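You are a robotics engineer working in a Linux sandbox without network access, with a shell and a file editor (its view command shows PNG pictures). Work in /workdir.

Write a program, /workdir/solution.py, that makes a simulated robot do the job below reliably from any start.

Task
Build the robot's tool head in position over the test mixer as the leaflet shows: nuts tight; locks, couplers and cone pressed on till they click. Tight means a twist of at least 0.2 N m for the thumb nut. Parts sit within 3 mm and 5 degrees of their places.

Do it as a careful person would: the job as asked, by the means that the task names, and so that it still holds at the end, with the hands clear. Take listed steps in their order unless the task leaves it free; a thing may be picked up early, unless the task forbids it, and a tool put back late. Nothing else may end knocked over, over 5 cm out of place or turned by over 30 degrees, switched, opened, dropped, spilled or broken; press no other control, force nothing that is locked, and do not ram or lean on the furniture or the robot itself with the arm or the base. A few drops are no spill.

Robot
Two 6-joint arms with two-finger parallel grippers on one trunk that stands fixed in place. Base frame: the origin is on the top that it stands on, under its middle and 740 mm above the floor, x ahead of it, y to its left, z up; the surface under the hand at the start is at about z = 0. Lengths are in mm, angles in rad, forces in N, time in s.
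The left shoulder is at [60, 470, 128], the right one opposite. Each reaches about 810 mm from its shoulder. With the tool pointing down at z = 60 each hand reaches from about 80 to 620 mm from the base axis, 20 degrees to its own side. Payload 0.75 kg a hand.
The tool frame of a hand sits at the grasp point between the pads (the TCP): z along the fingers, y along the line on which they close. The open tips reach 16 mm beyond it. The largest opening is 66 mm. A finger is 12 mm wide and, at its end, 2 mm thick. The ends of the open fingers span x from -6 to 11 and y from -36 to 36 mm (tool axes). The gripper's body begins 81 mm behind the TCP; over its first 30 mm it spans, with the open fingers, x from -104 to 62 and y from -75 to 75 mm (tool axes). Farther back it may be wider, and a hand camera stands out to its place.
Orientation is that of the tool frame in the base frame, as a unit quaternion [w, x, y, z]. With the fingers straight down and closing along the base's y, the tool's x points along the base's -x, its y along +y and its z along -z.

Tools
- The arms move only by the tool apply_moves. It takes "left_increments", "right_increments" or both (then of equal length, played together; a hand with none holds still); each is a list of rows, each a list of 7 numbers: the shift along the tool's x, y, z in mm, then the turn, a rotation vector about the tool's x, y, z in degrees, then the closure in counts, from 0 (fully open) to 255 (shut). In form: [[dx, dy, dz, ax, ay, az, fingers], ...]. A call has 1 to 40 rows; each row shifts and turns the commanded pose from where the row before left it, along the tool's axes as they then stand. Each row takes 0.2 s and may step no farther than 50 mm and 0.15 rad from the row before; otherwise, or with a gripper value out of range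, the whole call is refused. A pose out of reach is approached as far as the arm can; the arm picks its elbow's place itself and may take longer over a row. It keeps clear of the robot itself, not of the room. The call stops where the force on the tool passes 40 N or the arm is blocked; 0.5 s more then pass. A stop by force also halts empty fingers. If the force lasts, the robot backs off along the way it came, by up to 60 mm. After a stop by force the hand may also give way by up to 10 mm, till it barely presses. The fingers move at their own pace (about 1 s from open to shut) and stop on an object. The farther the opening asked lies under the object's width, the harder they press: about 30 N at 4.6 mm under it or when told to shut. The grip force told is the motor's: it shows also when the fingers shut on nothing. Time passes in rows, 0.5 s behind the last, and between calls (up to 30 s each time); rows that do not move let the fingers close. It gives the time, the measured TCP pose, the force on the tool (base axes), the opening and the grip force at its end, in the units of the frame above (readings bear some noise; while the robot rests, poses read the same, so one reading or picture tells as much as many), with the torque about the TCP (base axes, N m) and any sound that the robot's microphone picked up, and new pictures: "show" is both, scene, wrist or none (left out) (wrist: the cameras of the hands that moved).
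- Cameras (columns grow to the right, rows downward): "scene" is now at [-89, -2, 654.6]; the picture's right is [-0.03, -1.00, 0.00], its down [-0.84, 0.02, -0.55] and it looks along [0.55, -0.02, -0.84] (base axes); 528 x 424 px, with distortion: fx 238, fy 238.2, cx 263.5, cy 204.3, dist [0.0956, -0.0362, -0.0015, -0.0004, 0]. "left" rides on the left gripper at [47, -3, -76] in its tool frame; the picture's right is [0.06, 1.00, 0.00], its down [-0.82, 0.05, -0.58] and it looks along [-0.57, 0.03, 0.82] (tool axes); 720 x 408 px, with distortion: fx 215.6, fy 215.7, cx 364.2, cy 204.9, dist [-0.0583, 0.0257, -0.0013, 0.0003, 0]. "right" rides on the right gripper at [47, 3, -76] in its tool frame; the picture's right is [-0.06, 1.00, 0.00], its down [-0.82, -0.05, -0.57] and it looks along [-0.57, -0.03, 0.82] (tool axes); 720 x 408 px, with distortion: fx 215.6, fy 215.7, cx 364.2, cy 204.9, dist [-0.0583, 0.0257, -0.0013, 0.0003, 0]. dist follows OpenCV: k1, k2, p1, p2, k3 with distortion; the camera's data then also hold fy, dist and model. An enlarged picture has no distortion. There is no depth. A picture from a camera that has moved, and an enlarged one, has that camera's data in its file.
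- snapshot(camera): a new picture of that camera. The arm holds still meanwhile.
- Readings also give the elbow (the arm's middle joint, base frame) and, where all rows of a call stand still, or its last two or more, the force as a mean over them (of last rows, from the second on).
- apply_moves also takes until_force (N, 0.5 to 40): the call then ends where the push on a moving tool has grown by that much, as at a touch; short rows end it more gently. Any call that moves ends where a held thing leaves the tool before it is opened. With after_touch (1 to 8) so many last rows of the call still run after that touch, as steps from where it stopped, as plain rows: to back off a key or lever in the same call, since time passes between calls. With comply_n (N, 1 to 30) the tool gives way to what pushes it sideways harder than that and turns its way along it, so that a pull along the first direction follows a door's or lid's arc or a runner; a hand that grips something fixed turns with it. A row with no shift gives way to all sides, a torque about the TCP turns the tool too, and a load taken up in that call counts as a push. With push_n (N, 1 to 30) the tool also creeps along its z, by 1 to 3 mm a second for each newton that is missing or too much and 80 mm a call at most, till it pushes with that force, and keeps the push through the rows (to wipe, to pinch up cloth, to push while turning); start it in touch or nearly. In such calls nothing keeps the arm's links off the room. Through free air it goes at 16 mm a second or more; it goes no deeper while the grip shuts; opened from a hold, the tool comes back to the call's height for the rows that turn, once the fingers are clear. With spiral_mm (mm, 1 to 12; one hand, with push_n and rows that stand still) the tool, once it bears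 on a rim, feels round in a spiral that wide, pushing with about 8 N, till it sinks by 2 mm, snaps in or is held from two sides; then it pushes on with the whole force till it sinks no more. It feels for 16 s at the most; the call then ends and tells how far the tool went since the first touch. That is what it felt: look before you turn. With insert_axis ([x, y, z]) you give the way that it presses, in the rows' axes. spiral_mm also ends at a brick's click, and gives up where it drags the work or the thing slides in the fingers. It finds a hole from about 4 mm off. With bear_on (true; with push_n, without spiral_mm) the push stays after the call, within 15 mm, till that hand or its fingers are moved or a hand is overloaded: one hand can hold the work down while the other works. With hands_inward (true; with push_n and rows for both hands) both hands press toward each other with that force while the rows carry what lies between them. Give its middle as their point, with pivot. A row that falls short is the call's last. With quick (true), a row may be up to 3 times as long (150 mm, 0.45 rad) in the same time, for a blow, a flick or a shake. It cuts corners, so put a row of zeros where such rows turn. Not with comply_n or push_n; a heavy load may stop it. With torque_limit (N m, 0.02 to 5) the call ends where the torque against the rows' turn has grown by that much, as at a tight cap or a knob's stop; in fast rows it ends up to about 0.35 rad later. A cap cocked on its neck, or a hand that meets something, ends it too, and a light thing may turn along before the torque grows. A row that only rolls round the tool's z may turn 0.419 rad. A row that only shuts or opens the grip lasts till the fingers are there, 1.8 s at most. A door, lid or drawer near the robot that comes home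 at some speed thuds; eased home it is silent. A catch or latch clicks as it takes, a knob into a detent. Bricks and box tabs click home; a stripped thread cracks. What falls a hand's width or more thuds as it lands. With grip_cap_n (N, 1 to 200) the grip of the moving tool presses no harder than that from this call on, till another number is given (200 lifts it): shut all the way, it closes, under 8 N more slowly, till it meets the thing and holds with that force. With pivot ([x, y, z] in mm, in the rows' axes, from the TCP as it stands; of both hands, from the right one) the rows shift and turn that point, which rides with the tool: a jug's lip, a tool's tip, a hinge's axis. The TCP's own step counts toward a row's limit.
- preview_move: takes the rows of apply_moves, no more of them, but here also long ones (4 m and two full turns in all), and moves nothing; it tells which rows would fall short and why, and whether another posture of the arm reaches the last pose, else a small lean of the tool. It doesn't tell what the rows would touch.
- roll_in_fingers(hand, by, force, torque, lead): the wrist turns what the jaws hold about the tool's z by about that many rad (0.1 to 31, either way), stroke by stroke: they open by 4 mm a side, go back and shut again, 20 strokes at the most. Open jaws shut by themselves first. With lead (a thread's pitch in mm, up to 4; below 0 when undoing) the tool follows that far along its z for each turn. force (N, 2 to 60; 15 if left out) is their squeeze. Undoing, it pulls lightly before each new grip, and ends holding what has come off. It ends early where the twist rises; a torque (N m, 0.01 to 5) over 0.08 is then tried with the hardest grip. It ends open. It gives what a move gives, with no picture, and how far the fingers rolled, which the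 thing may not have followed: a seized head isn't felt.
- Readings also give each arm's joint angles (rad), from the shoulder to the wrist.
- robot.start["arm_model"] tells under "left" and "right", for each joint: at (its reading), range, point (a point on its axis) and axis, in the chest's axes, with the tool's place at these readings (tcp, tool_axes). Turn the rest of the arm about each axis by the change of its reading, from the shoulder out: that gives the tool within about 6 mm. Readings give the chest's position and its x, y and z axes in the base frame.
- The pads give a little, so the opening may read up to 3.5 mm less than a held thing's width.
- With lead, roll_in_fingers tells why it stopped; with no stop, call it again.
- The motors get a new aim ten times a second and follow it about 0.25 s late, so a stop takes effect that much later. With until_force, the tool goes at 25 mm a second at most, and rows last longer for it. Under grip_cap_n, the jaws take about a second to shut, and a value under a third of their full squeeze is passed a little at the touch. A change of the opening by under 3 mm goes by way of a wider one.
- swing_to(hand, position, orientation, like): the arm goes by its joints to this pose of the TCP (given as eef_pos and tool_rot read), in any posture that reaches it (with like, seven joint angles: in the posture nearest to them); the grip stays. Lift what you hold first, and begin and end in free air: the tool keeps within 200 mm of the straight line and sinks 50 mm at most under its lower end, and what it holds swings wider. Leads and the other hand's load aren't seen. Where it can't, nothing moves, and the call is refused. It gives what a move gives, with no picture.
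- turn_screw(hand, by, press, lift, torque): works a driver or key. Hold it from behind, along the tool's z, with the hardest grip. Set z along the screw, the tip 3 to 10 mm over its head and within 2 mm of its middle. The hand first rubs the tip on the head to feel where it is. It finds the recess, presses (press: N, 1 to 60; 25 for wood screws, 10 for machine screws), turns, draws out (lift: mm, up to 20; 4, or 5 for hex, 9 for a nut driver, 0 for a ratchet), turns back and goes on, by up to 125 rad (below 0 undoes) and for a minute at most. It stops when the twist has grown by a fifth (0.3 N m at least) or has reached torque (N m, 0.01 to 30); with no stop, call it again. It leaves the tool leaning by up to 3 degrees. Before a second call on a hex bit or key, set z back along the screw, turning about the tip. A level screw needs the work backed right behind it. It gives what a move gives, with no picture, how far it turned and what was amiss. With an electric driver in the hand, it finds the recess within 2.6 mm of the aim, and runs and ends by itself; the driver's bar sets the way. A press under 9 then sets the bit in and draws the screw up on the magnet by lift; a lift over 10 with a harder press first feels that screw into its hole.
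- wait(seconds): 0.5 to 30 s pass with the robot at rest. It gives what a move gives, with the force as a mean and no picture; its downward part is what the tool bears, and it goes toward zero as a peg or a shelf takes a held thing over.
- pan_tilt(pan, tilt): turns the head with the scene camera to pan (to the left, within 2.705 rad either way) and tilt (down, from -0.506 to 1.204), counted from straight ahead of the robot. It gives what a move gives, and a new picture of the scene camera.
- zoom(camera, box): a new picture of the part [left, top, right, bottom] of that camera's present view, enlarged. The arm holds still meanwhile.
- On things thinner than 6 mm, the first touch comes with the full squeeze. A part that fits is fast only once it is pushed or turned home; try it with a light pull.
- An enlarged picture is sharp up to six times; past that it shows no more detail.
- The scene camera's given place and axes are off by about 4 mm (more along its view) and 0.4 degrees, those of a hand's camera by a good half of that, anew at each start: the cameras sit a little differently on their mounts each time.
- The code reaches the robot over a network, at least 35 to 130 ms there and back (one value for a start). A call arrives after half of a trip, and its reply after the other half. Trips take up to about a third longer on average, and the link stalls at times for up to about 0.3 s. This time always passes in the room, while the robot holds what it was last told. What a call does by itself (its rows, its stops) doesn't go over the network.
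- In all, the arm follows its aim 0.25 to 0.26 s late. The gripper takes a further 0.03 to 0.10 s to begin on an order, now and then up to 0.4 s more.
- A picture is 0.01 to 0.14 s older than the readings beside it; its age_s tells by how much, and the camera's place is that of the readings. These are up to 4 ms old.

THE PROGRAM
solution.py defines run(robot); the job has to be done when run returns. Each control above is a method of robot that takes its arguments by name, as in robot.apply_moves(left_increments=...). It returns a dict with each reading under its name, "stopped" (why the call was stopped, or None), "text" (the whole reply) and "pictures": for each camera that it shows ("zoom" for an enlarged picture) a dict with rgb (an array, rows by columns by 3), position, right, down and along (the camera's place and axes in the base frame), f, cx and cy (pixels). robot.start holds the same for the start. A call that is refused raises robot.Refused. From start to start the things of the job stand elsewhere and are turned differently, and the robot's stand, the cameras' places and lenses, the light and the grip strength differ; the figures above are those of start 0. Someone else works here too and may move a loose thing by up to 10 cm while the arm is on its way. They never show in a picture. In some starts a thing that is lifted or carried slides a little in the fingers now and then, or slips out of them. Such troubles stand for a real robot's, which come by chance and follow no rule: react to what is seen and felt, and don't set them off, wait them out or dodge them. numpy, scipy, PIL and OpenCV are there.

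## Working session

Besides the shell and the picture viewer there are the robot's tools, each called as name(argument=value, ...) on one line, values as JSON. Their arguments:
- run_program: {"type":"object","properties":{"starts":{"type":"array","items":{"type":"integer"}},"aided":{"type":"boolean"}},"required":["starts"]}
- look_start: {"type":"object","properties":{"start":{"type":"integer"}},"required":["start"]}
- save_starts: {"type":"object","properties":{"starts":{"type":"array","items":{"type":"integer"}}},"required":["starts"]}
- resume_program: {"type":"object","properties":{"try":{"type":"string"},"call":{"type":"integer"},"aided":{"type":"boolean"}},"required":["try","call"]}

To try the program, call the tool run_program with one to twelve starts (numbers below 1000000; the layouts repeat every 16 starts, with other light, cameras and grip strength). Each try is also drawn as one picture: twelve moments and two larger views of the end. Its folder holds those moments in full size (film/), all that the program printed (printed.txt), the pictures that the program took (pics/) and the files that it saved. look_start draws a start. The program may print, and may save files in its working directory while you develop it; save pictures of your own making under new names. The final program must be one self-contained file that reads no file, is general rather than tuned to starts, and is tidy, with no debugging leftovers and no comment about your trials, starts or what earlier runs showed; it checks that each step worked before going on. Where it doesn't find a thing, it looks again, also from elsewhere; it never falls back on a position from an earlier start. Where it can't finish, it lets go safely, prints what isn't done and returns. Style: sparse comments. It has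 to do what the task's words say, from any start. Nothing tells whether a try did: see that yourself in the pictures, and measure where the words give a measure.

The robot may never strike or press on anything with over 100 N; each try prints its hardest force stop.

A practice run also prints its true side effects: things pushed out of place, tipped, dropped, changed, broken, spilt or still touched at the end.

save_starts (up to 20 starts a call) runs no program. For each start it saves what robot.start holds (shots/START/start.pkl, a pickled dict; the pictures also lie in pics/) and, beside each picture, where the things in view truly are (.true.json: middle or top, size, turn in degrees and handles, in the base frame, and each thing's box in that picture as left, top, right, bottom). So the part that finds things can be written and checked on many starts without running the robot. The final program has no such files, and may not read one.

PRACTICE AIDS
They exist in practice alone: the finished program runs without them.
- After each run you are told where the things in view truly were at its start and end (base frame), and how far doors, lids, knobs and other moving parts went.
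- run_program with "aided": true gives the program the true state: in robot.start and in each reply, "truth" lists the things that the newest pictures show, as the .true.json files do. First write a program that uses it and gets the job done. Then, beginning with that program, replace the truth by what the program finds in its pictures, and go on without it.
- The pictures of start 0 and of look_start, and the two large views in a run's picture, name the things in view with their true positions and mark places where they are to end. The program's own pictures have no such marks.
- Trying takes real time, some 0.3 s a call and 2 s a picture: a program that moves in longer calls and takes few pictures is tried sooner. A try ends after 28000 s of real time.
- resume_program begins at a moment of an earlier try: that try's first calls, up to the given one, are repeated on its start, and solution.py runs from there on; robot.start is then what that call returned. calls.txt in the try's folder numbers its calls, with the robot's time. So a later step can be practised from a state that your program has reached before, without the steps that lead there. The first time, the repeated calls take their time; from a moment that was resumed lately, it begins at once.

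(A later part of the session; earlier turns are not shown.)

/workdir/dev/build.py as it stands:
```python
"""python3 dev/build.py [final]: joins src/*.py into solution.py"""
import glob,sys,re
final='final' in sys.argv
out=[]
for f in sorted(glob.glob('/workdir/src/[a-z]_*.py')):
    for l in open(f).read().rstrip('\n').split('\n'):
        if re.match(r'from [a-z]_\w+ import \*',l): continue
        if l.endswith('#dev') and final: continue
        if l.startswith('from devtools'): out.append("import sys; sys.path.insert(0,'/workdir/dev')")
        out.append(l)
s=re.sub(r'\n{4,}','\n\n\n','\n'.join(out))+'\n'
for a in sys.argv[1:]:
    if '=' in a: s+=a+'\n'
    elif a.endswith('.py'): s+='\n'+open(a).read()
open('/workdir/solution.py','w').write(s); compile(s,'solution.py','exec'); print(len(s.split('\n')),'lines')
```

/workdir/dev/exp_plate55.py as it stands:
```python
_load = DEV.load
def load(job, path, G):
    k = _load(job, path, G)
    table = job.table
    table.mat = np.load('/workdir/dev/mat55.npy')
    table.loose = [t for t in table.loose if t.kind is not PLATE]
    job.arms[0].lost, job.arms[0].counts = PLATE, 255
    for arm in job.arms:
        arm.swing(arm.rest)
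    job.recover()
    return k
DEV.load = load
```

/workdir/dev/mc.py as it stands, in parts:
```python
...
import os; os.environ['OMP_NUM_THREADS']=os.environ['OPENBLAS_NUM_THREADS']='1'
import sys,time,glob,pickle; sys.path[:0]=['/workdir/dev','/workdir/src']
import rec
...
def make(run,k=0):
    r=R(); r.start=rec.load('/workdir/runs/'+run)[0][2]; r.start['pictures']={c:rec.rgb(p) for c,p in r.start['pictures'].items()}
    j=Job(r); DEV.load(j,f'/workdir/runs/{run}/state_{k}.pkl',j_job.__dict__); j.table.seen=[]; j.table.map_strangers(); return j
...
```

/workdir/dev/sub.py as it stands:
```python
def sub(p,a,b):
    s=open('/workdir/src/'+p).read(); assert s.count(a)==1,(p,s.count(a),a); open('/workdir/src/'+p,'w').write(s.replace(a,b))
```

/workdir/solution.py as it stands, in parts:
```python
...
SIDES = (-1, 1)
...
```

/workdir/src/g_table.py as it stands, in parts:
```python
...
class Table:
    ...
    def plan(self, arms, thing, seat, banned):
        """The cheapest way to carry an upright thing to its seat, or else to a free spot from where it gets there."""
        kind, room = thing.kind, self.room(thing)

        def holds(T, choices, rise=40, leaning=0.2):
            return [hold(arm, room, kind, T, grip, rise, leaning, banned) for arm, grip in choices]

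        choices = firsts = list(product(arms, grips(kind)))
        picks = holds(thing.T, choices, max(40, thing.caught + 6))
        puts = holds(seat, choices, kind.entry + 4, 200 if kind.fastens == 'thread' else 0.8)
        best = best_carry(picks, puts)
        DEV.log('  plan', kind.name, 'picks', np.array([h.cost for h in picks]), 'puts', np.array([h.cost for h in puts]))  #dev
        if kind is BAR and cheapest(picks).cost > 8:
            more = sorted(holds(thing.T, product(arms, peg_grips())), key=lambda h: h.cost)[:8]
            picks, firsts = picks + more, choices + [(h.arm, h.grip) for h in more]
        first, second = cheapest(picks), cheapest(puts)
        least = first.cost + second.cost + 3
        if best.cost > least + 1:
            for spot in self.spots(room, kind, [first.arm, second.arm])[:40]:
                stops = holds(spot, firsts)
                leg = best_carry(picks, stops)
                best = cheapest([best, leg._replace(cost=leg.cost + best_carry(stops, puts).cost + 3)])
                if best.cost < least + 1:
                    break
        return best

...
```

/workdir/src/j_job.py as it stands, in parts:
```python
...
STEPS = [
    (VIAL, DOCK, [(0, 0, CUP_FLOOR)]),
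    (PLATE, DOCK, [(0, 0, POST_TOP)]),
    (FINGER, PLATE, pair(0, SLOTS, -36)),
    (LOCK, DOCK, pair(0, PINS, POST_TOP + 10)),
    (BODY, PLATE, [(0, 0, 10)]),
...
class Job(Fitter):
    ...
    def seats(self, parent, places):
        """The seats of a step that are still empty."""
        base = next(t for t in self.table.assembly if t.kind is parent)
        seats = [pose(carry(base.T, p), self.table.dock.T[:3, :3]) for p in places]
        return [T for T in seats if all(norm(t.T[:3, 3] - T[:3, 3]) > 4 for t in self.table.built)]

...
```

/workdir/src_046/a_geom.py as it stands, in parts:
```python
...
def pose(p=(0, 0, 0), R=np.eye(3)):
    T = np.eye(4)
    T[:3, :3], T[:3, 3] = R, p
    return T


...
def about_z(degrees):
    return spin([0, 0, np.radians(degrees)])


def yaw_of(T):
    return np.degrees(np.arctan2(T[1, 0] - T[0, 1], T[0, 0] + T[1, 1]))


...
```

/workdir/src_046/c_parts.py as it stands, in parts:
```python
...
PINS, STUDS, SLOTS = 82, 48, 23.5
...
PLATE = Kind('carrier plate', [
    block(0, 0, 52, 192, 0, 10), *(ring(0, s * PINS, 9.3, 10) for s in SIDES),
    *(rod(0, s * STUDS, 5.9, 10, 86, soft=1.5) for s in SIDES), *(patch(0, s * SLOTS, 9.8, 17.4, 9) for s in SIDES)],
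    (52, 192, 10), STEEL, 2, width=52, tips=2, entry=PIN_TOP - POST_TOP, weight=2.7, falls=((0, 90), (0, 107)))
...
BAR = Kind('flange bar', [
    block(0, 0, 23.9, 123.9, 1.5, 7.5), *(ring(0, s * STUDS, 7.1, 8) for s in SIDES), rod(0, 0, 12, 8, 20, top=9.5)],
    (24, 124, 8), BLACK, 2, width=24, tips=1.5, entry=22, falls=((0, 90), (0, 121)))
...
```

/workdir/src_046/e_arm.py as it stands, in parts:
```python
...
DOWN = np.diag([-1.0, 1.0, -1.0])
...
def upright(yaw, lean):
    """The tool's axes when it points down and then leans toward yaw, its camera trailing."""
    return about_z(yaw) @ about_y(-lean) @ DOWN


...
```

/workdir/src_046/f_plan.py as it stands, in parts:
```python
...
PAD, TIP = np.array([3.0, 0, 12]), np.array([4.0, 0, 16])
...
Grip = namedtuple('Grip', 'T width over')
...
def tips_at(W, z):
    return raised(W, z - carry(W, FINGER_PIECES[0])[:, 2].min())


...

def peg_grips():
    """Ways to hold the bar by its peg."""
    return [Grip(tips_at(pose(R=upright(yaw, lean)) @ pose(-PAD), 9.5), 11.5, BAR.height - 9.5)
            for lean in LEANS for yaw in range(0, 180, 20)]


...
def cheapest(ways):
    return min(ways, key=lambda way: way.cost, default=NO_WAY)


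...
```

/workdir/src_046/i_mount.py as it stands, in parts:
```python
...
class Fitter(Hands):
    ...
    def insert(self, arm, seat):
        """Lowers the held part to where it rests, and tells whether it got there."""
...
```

```bash
cd /workdir && grep -n '##\|REPLY\|plan ' runs/047_start55/dev.txt | grep -v found | cut -c1-260 | head -20;  sed -n '110,127p' runs/047_start55/dev.txt | cut -c1-200; ls runs/047_start55/pics | tr '\n' ' '
```

```text
59:[82] ## examined carrier plate [ 180.  -180.1   15. ] 107.00 [ 189.3 -171.1   28. ] [-1.  -0.1 -0.3]
60:[82] ## STATE 1 call 82
128:[103] ## examined carrier plate [ 191.8 -168.9   15. ] 6.70 [ 198.2 -169.8    4.6] [-0.1 -0.   1. ]
129:[103]   plan carrier plate picks [inf inf] puts [0.1 inf]
130:[103] ## TROUBLE no hand gets at the carrier plate
170:[111]   plan carrier plate picks [inf inf] puts [0.1 inf]
171:[111] ## TROUBLE no hand gets at the carrier plate
209:[116]   plan carrier plate picks [inf inf] puts [0.1 inf]
210:[116] ## TROUBLE no hand gets at the carrier plate
250:[121]   plan carrier plate picks [inf inf] puts [0.1 inf]
251:[121] ## TROUBLE no hand gets at the carrier plate
289:[126]   plan carrier plate picks [inf inf] puts [0.1 inf]
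290:[126] ## TROUBLE no hand gets at the carrier plate
328:[131]   plan carrier plate picks [inf inf] puts [0.1 inf]
329:[131] ## TROUBLE no hand gets at the carrier plate
369:[136]   plan carrier plate picks [inf inf] puts [0.1 inf]
370:[136] ## TROUBLE no hand gets at the carrier plate
[103]    lie carrier plate 0 0.00 2.87 True
[103]       leaning 7 4.58 4.23
[103]    lie carrier plate 0 6.00 2.94 False
[103]       leaning 7 4.57 4.24
[103]    lie carrier plate 0 10.00 2.94 False
[103]       leaning 7 4.61 4.21
[103]    lie carrier plate 90 0.00 1.05 False
[103]       leaning 89 -3.23 1.44
[103]    lie carrier plate 90 6.00 1.21 False
[103]       leaning 89 4.52 0.00
[103]    lie carrier plate 90 10.00 1.09 True
[103]       leaning 89 19.09 0.00
[103]    lie carrier plate 107 0.00 0.00 True
[103]       leaning 113 5.18 0.00
[103]    lie carrier plate 107 6.00 0.00 False
[103]       leaning 110 -1.81 0.00
[103]    lie carrier plate 107 10.00 0.00 False
[103]       leaning 109 5.59 0.00
134_scene.json 134_scene.png 135_zoom.json 135_zoom.png 136_zoom.json 136_zoom.png 137_zoom.json 137_zoom.png 138_zoom.json 138_zoom.png 141_zoom.json 141_zoom.png 144_zoom.json 144_zoom.png 146_zoom.json 146_zoom.png 150_zoom.json 150_zoom.png 158_scene.json 158_scene.png 159_zoom.json 159_zoom.png 160_zoom.json 160_zoom.png 161_zoom.json 161_zoom.png 162_zoom.json 162_zoom.png 165_zoom.json 165_zoom.png 167_zoom.json 167_zoom.png 170_zoom.json 170_zoom.png 175_scene.json 175_scene.png 176_zoom.json 176_zoom.png 177_zoom.json 177_zoom.png 178_zoom.json 178_zoom.png 179_zoom.json 179_zoom.png 180_scene.json 180_scene.png 181_zoom.json 181_zoom.png 182_zoom.json 182_zoom.png 183_zoom.json 183_zoom.png 184_zoom.json 184_zoom.png 185_scene.json 185_scene.png 186_zoom.json 186_zoom.png 187_zoom.json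 187_zoom.png 188_zoom.json 188_zoom.png 189_zoom.json 189_zoom.png 190_scene.json 190_scene.png 191_zoom.json 191_zoom.png 192_zoom.json 192_zoom.png 193_zoom.json 193_zoom.png 194_zoom.json 194_zoom.png 195_scene.json 195_scene.png 196_zoom.json 196_zoom.png 197_zoom.json 197_zoom.png 198_zoom.json 198_zoom.png 199_zoom.json 199_zoom.png 200_scene.json 200_scene.png 201_zoom.json 201_zoom.png 202_zoom.json 202_zoom.png 203_zoom.json 203_zoom.png 204_zoom.json 204_zoom.png 
```

```bash
cd /workdir && cat > /tmp/e.py <<'E'
import sys; sys.path.insert(0,'/workdir/dev')
from sub import sub
sub('f_plan.py','''def peg_grips():
    """Ways to hold the bar by its peg."""
    return [Grip(tips_at(pose(R=upright(yaw, lean)) @ pose(-PAD), 9.5), 11.5, BAR.height - 9.5)
            for lean in LEANS for yaw in range(0, 180, 20)]
''','''def peg_grips(kind):
    """Ways to hold the plate by a stud, or the bar by its peg."""
    if kind is PLATE:
        return [Grip(tips_at(pose((0, s * STUDS, 0), DOWN) @ pose(-PAD), 36), 5.9, PLATE.height - 36) for s in SIDES]
    return [Grip(tips_at(pose(R=upright(yaw, lean)) @ pose(-PAD), 9.5), 11.5, BAR.height - 9.5)
            for lean in LEANS for yaw in range(0, 180, 20)]
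''')
sub('g_table.py','''        if kind is BAR and cheapest(picks).cost > 8:
            more = sorted(holds(thing.T, product(arms, peg_grips())), key=lambda h: h.cost)[:8]''','''        if cheapest(picks).cost > {BAR: 8, PLATE: 99}.get(kind, np.inf):
            more = sorted(holds(thing.T, product(arms, peg_grips(kind))), key=lambda h: h.cost)[:8]''')
E
python3 /tmp/e.py; cat > dev/stud.py <<'E'
import sys; sys.path.insert(0,'/workdir/dev')
from mc import *
j=make('045_start55',1)
th=next(x for x in j.table.loose if x.kind is PLATE)
seat=j.seats(*STEPS[1][1:])[0]
for x,y,yaw in [(187.4,-150,1),(190,-100,0),(195,-40,5),(385,-100,0),(190,-20,-20),(290,40,90),(290,-245,90)]:
    th.T=pose((x,y,0),about_z(yaw))
    t0=time.time(); w=j.table.plan(j.arms,th,seat,[])
    print(x,y,yaw,w.cost,*(() if w.arm is None else (w.arm.side,w.grip.width,w.end[:3,3],yaw_of(w.end))),round(time.time()-t0,1))
E
timeout 500 python3 dev/stud.py;  python3 dev/build.py STOP=2 "RESUME='/workdir/runs/045_start55/state_1.pkl'" dev/exp_plate55.py
```

```text
187.4 -150 1 3.7918138633247014 right 5.9 [ 135. -150.    0.] 0.0 0.1
190 -100 0 3.810616160717568 right 5.9 [ 135. -150.    0.] 0.0 0.1
195 -40 5 3.797745837017197 right 5.9 [ 135. -150.    0.] 0.0 0.1
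385 -100 0 3.709883977960443 right 5.9 [ 135. -150.    0.] 0.0 0.1
190 -20 -20 4.205810556223659 right 5.9 [ 110. -100.    0.] -45.000000000000014 0.1
290 40 90 inf right 52 [ 286. -102.   94.] -0.20230703523884666 0.0
290 -245 90 4.094608188930778 right 5.9 [ 135. -150.    0.] 0.0 0.1
2180 lines
```

resume_program(try="045_start55", call=105)

```text
start 55: the program ran to its end; ended at 493 s after 98 calls; force stops 0; side effects: none; picture: runs/048_start55/film.png
truly, at the start (base frame, mm): setting vial middle [291.0, 47.0, 31.0], turned -90.0 degrees; carrier plate middle [327.0, 185.0, 43.0], turned -94.0 degrees; gripper finger middle [265.0, -285.0, 35.0], turned -90.0 degrees; gripper finger middle [265.0, -340.0, 35.0], turned -90.0 degrees; gripper body middle [120.0, 49.0, 17.0], turned -109.0 degrees; finger sensor middle [325.0, -285.0, 23.0], turned -90.0 degrees; spacer sleeve middle [232.0, 251.0, 10.0], turned -112.0 degrees; finger sensor middle [325.0, -340.0, 23.0], turned -90.0 degrees; spacer sleeve middle [418.0, 309.0, 10.0], turned -74.0 degrees; flange bar middle [424.0, 20.0, 10.0], turned -87.0 degrees; air coupler middle [265.0, -405.0, 26.0], turned -90.0 degrees; thumb nut middle [215.0, -441.0, 7.0], turned -128.0 degrees; dock lock middle [402.0, -268.0, 9.0], turned -51.0 degrees; air coupler middle [325.0, -405.0, 26.0], turned -90.0 degrees; thumb nut middle [356.0, -555.0, 7.0], turned -93.0 degrees; dock lock middle [415.0, -343.0, 9.0], turned -62.0 degrees
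truly, at the end (base frame, mm): setting vial middle [289.0, -99.0, 47.0], turned -93.0 degrees; carrier plate middle [291.0, -100.0, 137.0], turned -90.0 degrees; gripper finger middle [265.0, -285.0, 35.0], turned -90.0 degrees; gripper finger middle [265.0, -340.0, 35.0], turned -90.0 degrees; gripper body middle [120.0, 49.0, 17.0], turned -109.0 degrees; finger sensor middle [325.0, -285.0, 23.0], turned -90.0 degrees; spacer sleeve middle [232.0, 251.0, 10.0], turned -112.0 degrees; finger sensor middle [325.0, -340.0, 23.0], turned -90.0 degrees; spacer sleeve middle [418.0, 309.0, 10.0], turned -74.0 degrees; flange bar middle [424.0, 20.0, 10.0], turned -87.0 degrees; air coupler middle [265.0, -405.0, 26.0], turned -90.0 degrees; thumb nut middle [215.0, -441.0, 7.0], turned -128.0 degrees; dock lock middle [402.0, -268.0, 9.0], turned -51.0 degrees; air coupler middle [325.0, -405.0, 26.0], turned -90.0 degrees; thumb nut middle [356.0, -555.0, 7.0], turned -93.0 degrees; dock lock middle [415.0, -343.0, 9.0], turned -62.0 degrees
Trying again because the carrier plate is not where it was.
```

```bash
cd /workdir && awk '/examined/{n++} n>=2' runs/048_start55/dev.txt | grep -v 'found\|cand\|lie \|leaning' | cut -c1-200 | head -70
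```

```text
[103] ## examined carrier plate [ 191.7 -166.5   15. ] 7.99 [ 198.4 -170.4    4.6] [-0.1 -0.   1. ]
[103]   plan carrier plate picks [inf inf] puts [0.1 inf]
[103] ## carry carrier plate right 3.84 [ 198.4 -170.4    4.6] [ 135. -150.    0.] lean 0.00
[104]   went r [ 201.2 -218.6  156.4] miss [-0.3 -0.3  0.5] [-0.   0.  -0.1] dq [ 0.5 -1.4 -0.4 -0.   2.5  2.1] lead [  1.6 -27.9   0.9  -2.7  -2.7   1.1] F [4.4 8.8 0.3] w 65.90
[106]   fit#2 carrier plate 0.82 245 x [-0.2  0.4  0.3  0.  -0.1  0. ] sd [0.1 0.2 0.3 0.1 0.2 0.1]
[107]   went r [ 200.9 -218.2  113.4] miss [-0.5  0.1  0.8] [-0.1 -0.   0.2] dq [ 2.  -1.2 -1.7 -0.   3.7 -1.5] lead [ 1.5  0.6  1.1 -2.7 -3.2  0.7] F [0.6 0.3 6.6] w 16.50
[108]   fit#3 carrier plate 0.75 331 x [ 0.8  0.4  0.3  0.  -0.2 -0. ] sd [0.1 0.1 0.2 0.1 0.1 0.1]
[109]   went r [ 201.4 -217.9   56.4] miss [ 0.8 -0.1  0.3] [-0.1 -0.2 -0.1] dq [-0.6  1.4 -2.  -3.6  2.5  3.7] lead [-3.4  1.   1.7 -2.7 -4.   1. ] F [0.  1.6 5.9] w 16.50
[110] ## gripped carrier plate 5.30
[110]   off [ 0.7  0.  -0.3 -0.   0.1 -0. ]
[111]   went r [ 202.2 -218.2   62.1] miss [ 0.7  0.2 -1.6] [0.1 0.  0.1] dq [-3.6  3.5  2.7  1.4 -8.9 -4.5] lead [ -2.3 -31.4 -16.1   0.4  -0.3  -3.7] F [ -0.6   0.4 -11.9] w 5.80
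[112]   went r [ 202.9 -218.1  105.5] miss [ 0.   0.5 -0.2] [ 0.  -0.1  0.3] dq [ 1.2  0.6  0.6 -1.2 -3.  -2.8] lead [  2.  -32.7 -17.4  -0.2   1.4  -2.8] F [  1.1   1.4 -12. ] w 5.80
[113]   went r [ 138.7 -198.    67.7] miss [0.6 0.2 1. ] [ 0.1 -0.1  0. ] dq [-1.6 -2.6 -0.9 -0.3  1.  -1.7] lead [-0.2 -3.6 -1.  -1.4 -2.1  1.7] F [-0.8  1.   3.6] w 5.80
[114]   slid 0.17 [-1.5  0.1  0.2  0.  -5.5 -0.3] snug 0.15
[114]   fit#4 held carrier plate 0.15 446 x [-0.   0.1  0.   0.1 -0.1  0. ] sd [0.2 0.1 0.3 0.1 0.2 0.1]
[115]   went r [ 138.7 -198.    59.7] miss [ 0.7 -0.6  0.4] [ 0.  -0.  -0.1] dq [-2.6 -2.4  1.  -0.7  1.  -0.5] lead [ 2.  -2.7 -0.6  1.7 -2.3  2.1] F [1.4 1.6 2.9] w 5.80
[116]   went r [ 138.7 -198.    49.7] miss [0.6 0.6 3.6] [ 0.4 -0.2 -0.3] dq [  0.  -11.   -1.9  -2.5   4.4   7. ] lead [ 2.6 -1.8 -0.9  1.9 -2.5  2.2] F [ 1.7  1.1 15.4] w 5.80
[119]   went r [ 139.3 -198.   114.7] miss [-0.6  1.  -0.2] [0.2 0.  0.2] dq [ 1.8  1.  -0.2  1.5 -3.5 -1.5] lead [  2.6 -29.8 -13.8   2.7   2.5  -1.8] F [-0.5  1.3 -8.1] w 16.50
[119]   plan carrier plate picks [0.1 inf] puts [0.1 inf]
[119] ## carry carrier plate right 0.19 [ 136.  -149.1    0. ] [ 286.2 -101.8   94. ] lean 0.00
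[120]   went r [ 136.  -146.1   76. ] miss [-0.3  0.3 -0.5] [-0.3  0.1  0.1] dq [ 0.7  4.5 -3.5  0.5  3.9 -1.1] lead [  2.2   1.2 -13.7   2.4  -1.8  -1.5] F [ -2.2 -10.4   0.7] w 16.50
[122]   fit#5 carrier plate 0.40 226 x [-1.6 -1.1 -0.1 -0.1 -0.  -1.7] sd [0.1 0.1 0.4 0.1 0.1 0.1]
[122] ## TROUBLE the carrier plate is not where it was
[123]   went r [ 135.8 -145.3  130. ] miss [-0.9  0.1  0.3] [0.1 0.1 0.1] dq [ 1.  -1.6  0.7  2.6 -0.3 -1.7] lead [  2.1 -34.7 -12.5   2.3   2.4   2.7] F [ 0.1  0.2 -7.5] w 62.50
[124]   went r [ 270. -560.  290.] miss [-0.3  1.  -0. ] [-0.1 -0.   0.2] dq [ 5.  -2.7  2.1 -1.5 -0.4  0.9] lead [ -2.6   1.5 -12.7   0.5  -2.5   3. ] F [-7.7  4.  -7.1] w 62.50
[130]   went r [  93.2 -163.6  205.6] miss [ 0.1 -0.9 -0.1] [-0.5  0.1 -0. ] dq [-1.4  2.6 -2.2  1.2  7.7 -0.8] lead [  0.9   1.  -13.4   2.   -2.4   2.8] F [  0.  -10.4  -3.5] w 62.50
[133]   went r [ 113.9 -178.3  190. ] miss [ 1.8 -0.7  0.2] [ 0.2 -0.2 -0.2] dq [-4.7 -3.4  2.7 -2.3 -2.5 -0.8] lead [ -3.3 -30.9   2.3  -2.7  -4.   -1. ] F [ 1.1 12.2  4.2] w 65.70
[135]   went r [ 138.4 -171.9  190. ] miss [-0.6  0.8 -0. ] [-0.1 -0.  -0.3] dq [ 2.9  2.6 -2.7 -0.6  0.8  8.6] lead [ -2.4   0.1 -12.6   2.2   1.5  -0.8] F [ -3.6 -10.1  -5. ] w 65.70
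[136] ## examined carrier plate [ 119.3 -148.8   15. ] 0.00 [ 123.1 -151.8   -0. ] [-0.  0.  1.]
[136]   plan carrier plate picks [ 2. inf] puts [0.1 inf]
[136] ## carry carrier plate right 2.14 [ 123.1 -151.8   -0. ] [ 286.2 -101.8   94. ] lean 0.00
[138]   went r [ 123.7 -154.8   76. ] miss [ 0.1 -0.   0.1] [-0.2 -0.1 -0.1] dq [ 1.   2.1 -2.9 -2.6  4.5  3.5] lead [ 1.5 -1.1  1.4 -2.1 -3.6  1.4] F [1.1 0.4 5.4] w 65.70
[140]   fit#6 carrier plate 0.95 226 x [ 0.4  1.4 -0.3  0.1 -0.1 -0.1] sd [0.1 0.1 0.2 0.1 0.1 0.1]
[141]   went r [ 124.1 -153.6   33. ] miss [0.9 0.  0.8] [ 0.1 -0.3 -0.1] dq [ 0.1 -2.7  0.2 -5.2  0.4  4.3] lead [-0.6 -1.8  2.4 -1.6 -4.5  0.7] F [-0.4  2.5  5.9] w 62.70
[142]   fit#7 carrier plate 0.93 289 x [ 0.6  0.1  0.2  0.1 -0.  -0. ] sd [0.  0.  0.1 0.1 0.1 0. ]
[143]   went r [ 124.5 -153.6   18. ] miss [ 0.2 -0.   0.4] [-0.1  0.  -0.1] dq [-0.7  0.3 -2.3  0.1  4.2  1.6] lead [-3.2 -0.9  2.3  3.9 -4.6 -4.1] F [-0.6  1.9  6.5] w 62.70
[144] ## gripped carrier plate 51.60
[144]   off [ 0.1 -0.  -0.4 -0.  -0.1 -0. ]
[145]   went r [ 124.7 -153.7   23.6] miss [-0.5  0.2 -1. ] [0.2 0.2 0.1] dq [-1.2  1.4  2.5  5.6 -6.  -7.3] lead [ -1.2 -36.4 -14.8   3.2  -0.5  -4.5] F [ -0.5  -0.5 -12.1] w 51.60
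[146]   went r [ 124.3 -153.5   67.6] miss [-0.1  0.7 -1. ] [ 0.3 -0.   0.1] dq [-0.   0.6  3.3  1.2 -9.2 -2.4] lead [  1.7 -36.9 -16.   -1.8   0.7   1. ] F [ -0.8   0.7 -12.4] w 51.60
[148]   went r [ 196.  -143.4  154.2] miss [1.8 0.5 1.1] [-0.  -0.2 -0.2] dq [-1.8  1.2 -5.5 -4.5  1.9  3.2] lead [ -2.8  -6.4 -17.7  -3.    2.6  -2.5] F [-1.1 -4.1 -3.1] w 51.60
[149]   slid 0.93 [ 0.  -0.2 -0.4 -0.  -0.1 -0.1] snug 0.93
[149]   fit#8 held carrier plate 0.93 281 x [ 0.  -0.2 -0.3 -0.  -0.1 -0.1] sd [0.1 0.  0.1 0.1 0.1 0. ]
[149]   fit#9 dock 0.84 198 x [ 0.7 -1.5  0.1 -0.2 -0.1 -0.2] sd [0.2 0.1 0.3 0.1 0.1 0.1]
[150]   went r [ 376.  -144.   154.2] miss [-0.3  0.6 -0.1] [ 0.2  0.  -0.1] dq [ 0.1 -0.1  0.5  4.  -2.6 -0.5] lead [ -2.5  -9.8 -15.9   2.3   2.2  -3.1] F [-11.2 -11.1  -7.2] w 51.60
[151]   slid 0.94 [-0.   0.1 -0.1 -0.1  0.   0. ] snug 0.94
[151]   fit#10 held carrier plate 0.94 282 x [-0.   0.1 -0.1 -0.1  0.   0. ] sd [0.1 0.  0.1 0.1 0.1 0. ]
[151]   fit#11 dock 0.82 233 x [-0.2  1.2  0.4  0.1  0.1 -0.1] sd [0.2 0.1 0.3 0.1 0.1 0.1]
[152]   went r [286.  -98.7 153.8] miss [ 0.4 -0.1 -0.2] [ 0.   0.  -0.1] dq [-1.1 -0.1  1.  -0.4 -1.3 -0.1] lead [ 0.7 -9.2 -0.9  1.2 -2.3  1. ] F [2.6 3.3 2.8] w 51.60
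[153]   went r [286.  -98.7 139.8] miss [-0.1  0.   1.1] [-0.1 -0.1  0. ] dq [ 1.4 -0.8 -2.5 -2.4  3.6  0.8] lead [ 2.2 -9.2 -1.2 -1.3 -2.  -3. ] F [0.5 2.1 2.4] w 51.60
[154]   slid 0.94 [ 0. -0.  0.  0. -0. -0.] snug 0.94
[154]   fit#12 held carrier plate 0.94 282 x [ 0. -0.  0.  0. -0. -0.] sd [0.1 0.  0.1 0.1 0.1 0. ]
[155]   went r [286.  -98.7 137.8] miss [-0.  -0.7 -0.2] [0.  0.1 0. ] dq [-1.6 -1.6  2.9  1.7 -0.8 -2.1] lead [-2.6 -8.9 -0.3  1.9 -2.7 -2.8] F [2.5 2.8 3.6] w 51.60
[156]   went r [286.  -98.7 128.6] miss [ 0.  -0.2  0.4] [-0.2  0.   0.1] dq [ 0.6  1.6 -3.8 -2.1  5.8 -0.2] lead [ 2.3 -8.3 -1.3 -2.7 -2.6  1.2] F [1.6 1.6 2.7] w 51.60
[157]   went r [286.  -98.7 119.6] miss [ 0.3 -0.2  1. ] [-0.1 -0.2 -0.1] dq [ 0.8 -1.2 -1.6 -3.7  2.6  2.6] lead [-2.2 -8.3 -1.3  1.8 -2.6  1.2] F [1.3 2.3 3.7] w 51.60
[158]   went r [286.  -98.7 110.6] miss [ 0.3 -0.2  1.3] [-0.3  0.1 -0.1] dq [ 0.2  2.5 -8.2 -2.4 11.1  1.9] lead [-2.2 -8.3 -1.2  1.8 -2.6 -2.8] F [0.6 1.8 3.8] w 51.60
[159]   went r [286.  -98.7 108.2] miss [ 0.3 -0.2  3.3] [-0.2  0.   0. ] dq [ -0.4  -1.1 -10.   -1.   13.9  -0.3] lead [ -2.2 -13.5  -1.2   1.8  -2.6  -2.8] F [ 3.8  8.5 13.4] w 51.60
[159] ## lowered carrier plate [ 0.3 -0.2  0.3]
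[160]   slid 0.94 [ 0.   0.  -0.   0.1 -0.1  0. ] snug 0.94
[160]   fit#13 held carrier plate 0.94 280 x [ 0.   0.  -0.   0.  -0.1  0. ] sd [0.1 0.  0.1 0.1 0.1 0. ]
[160] ## stands [ 1.  -0.1  0.2] 0.20
[163]   went r [286.6 -99.  131.5] miss [-0.7 -0.2 -0.5] [-0.3  0.2  0.1] dq [ 0.6  3.  -2.7  0.9  6.  -1.4] lead [  2.3 -42.4 -12.    2.9   2.4  -2.8] F [ 0.3 -1.1 -8. ] w 62.90
[164]   fit#14 dock 0.78 113 x [ 0.3 -0.1 -0.1  0.1 -0.1  0. ] sd [0.1 0.2 0.2 0.1 0.1 0.1]
[164]   fit#15 check carrier plate 0.92 285 x [ 0.5 -0.1  0.1 -0.2 -0.  -0. ] sd [0.1 0.1 0.2 0.1 0.1 0. ]
[164] ## checked carrier plate 0.92 [ 0.5 -0.1  0.1]
[164] ## STATE 2 call 164
[165]   went r [286.2 -99.1 150.9] miss [-1.1 -0.  -0.3] [0.1 0.2 0.3] dq [ 0.3 -2.   3.8  3.7 -2.1 -4.7] lead [  2.1 -43.5 -11.1   2.7   1.2  -2.5] F [-0.1 -0.1 -7.4] w 62.90
[166]   went r [ 270. -560.  290.] miss [-0.1 -0.4 -0.9] [ 0.1 -0.3  0. ] dq [-5.1 -2.7  4.9  4.3 -5.5 -4.2] lead [ -2.4   1.2 -12.4   2.   -3.4  -1.6] F [-7.2  3.7 -7.3] w 62.90
```

View /workdir/runs/048_start55/film.png

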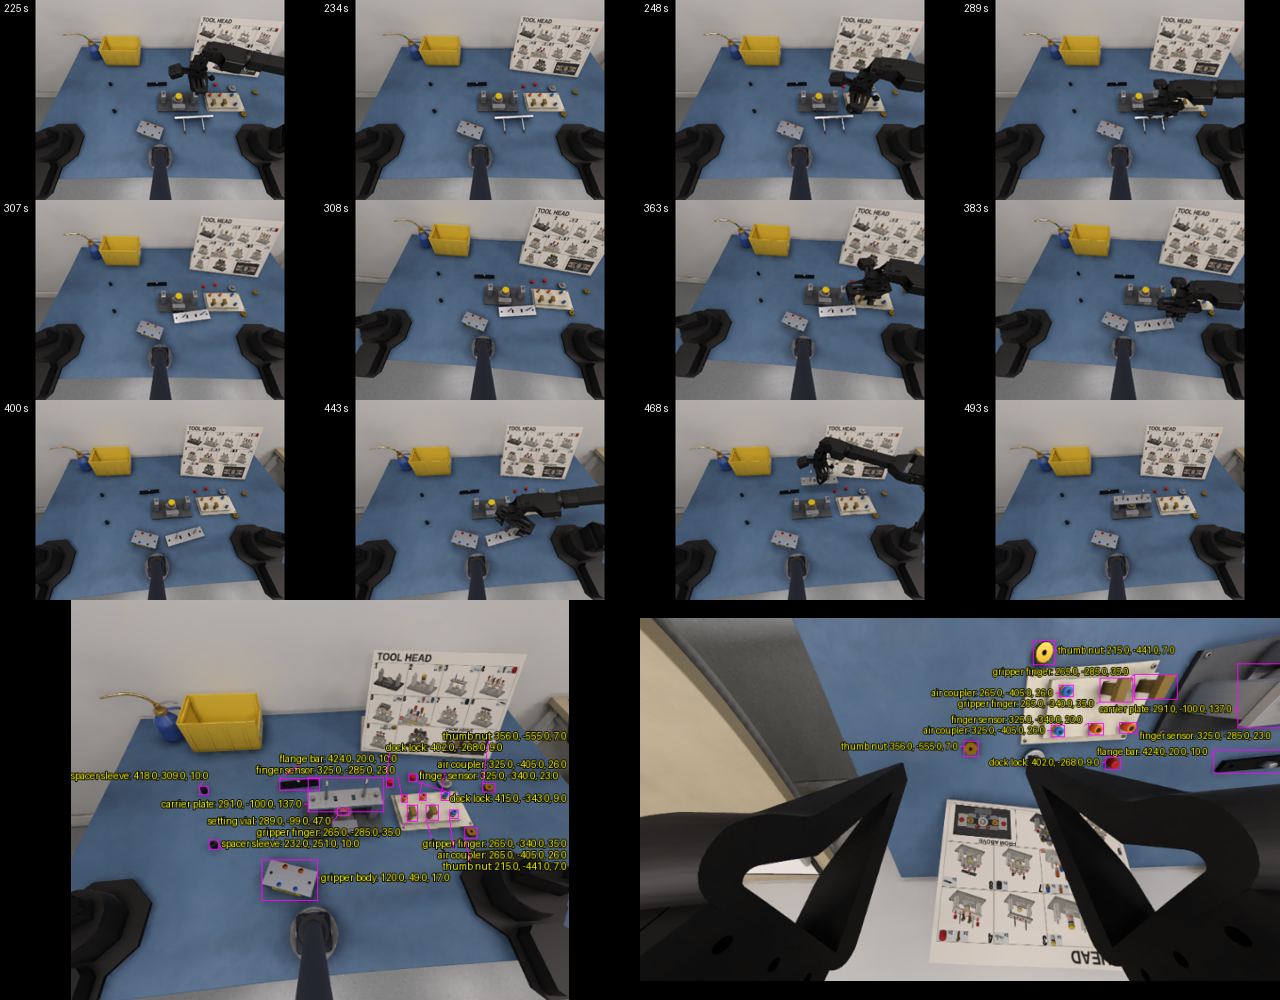

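```bash
cd /workdir && python3 dev/build.py final; python3 dev/unused.py; grep -n 'DEV\|#dev\|open(\|np.load\|pickle' solution.py | head; md5sum solution.py; rm -rf src_049; cp -r src src_049; cp solution.py src_049/final_solution.txt; head -30 solution.py; df -h /workdir | tail -1
```

```text
2126 lines
def run
longest [120, 120, 120, 120, 119, 119, 119, 118, 118, 118, 118, 118] 0
[]
0ae807ef59c153cd3265eb8538af7b8e  solution.py
"""Builds the tool head over the test mixer, step by step as the leaflet shows.

Lengths are in mm. Every part has an edge model; the cameras lay these models on their pictures to tell
where the parts are, and the same fits keep a model of each arm's true pose up to date.
"""
import re
from collections import namedtuple
from contextlib import suppress
from itertools import cycle, permutations, product

import cv2
import numpy as np
from scipy.spatial import cKDTree
from scipy.spatial.transform import Rotation

inv = np.linalg.inv
norm = np.linalg.norm
SIDES = (-1, 1)


class Trouble(Exception):
    """A step did not go as planned."""


# ---------------------------------------------------------------- poses

def pose(p=(0, 0, 0), R=np.eye(3)):
    T = np.eye(4)
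    T[:3, :3], T[:3, 3] = R, p
    return T
/dev/vda        252G  5.0G   77G   7% /
```

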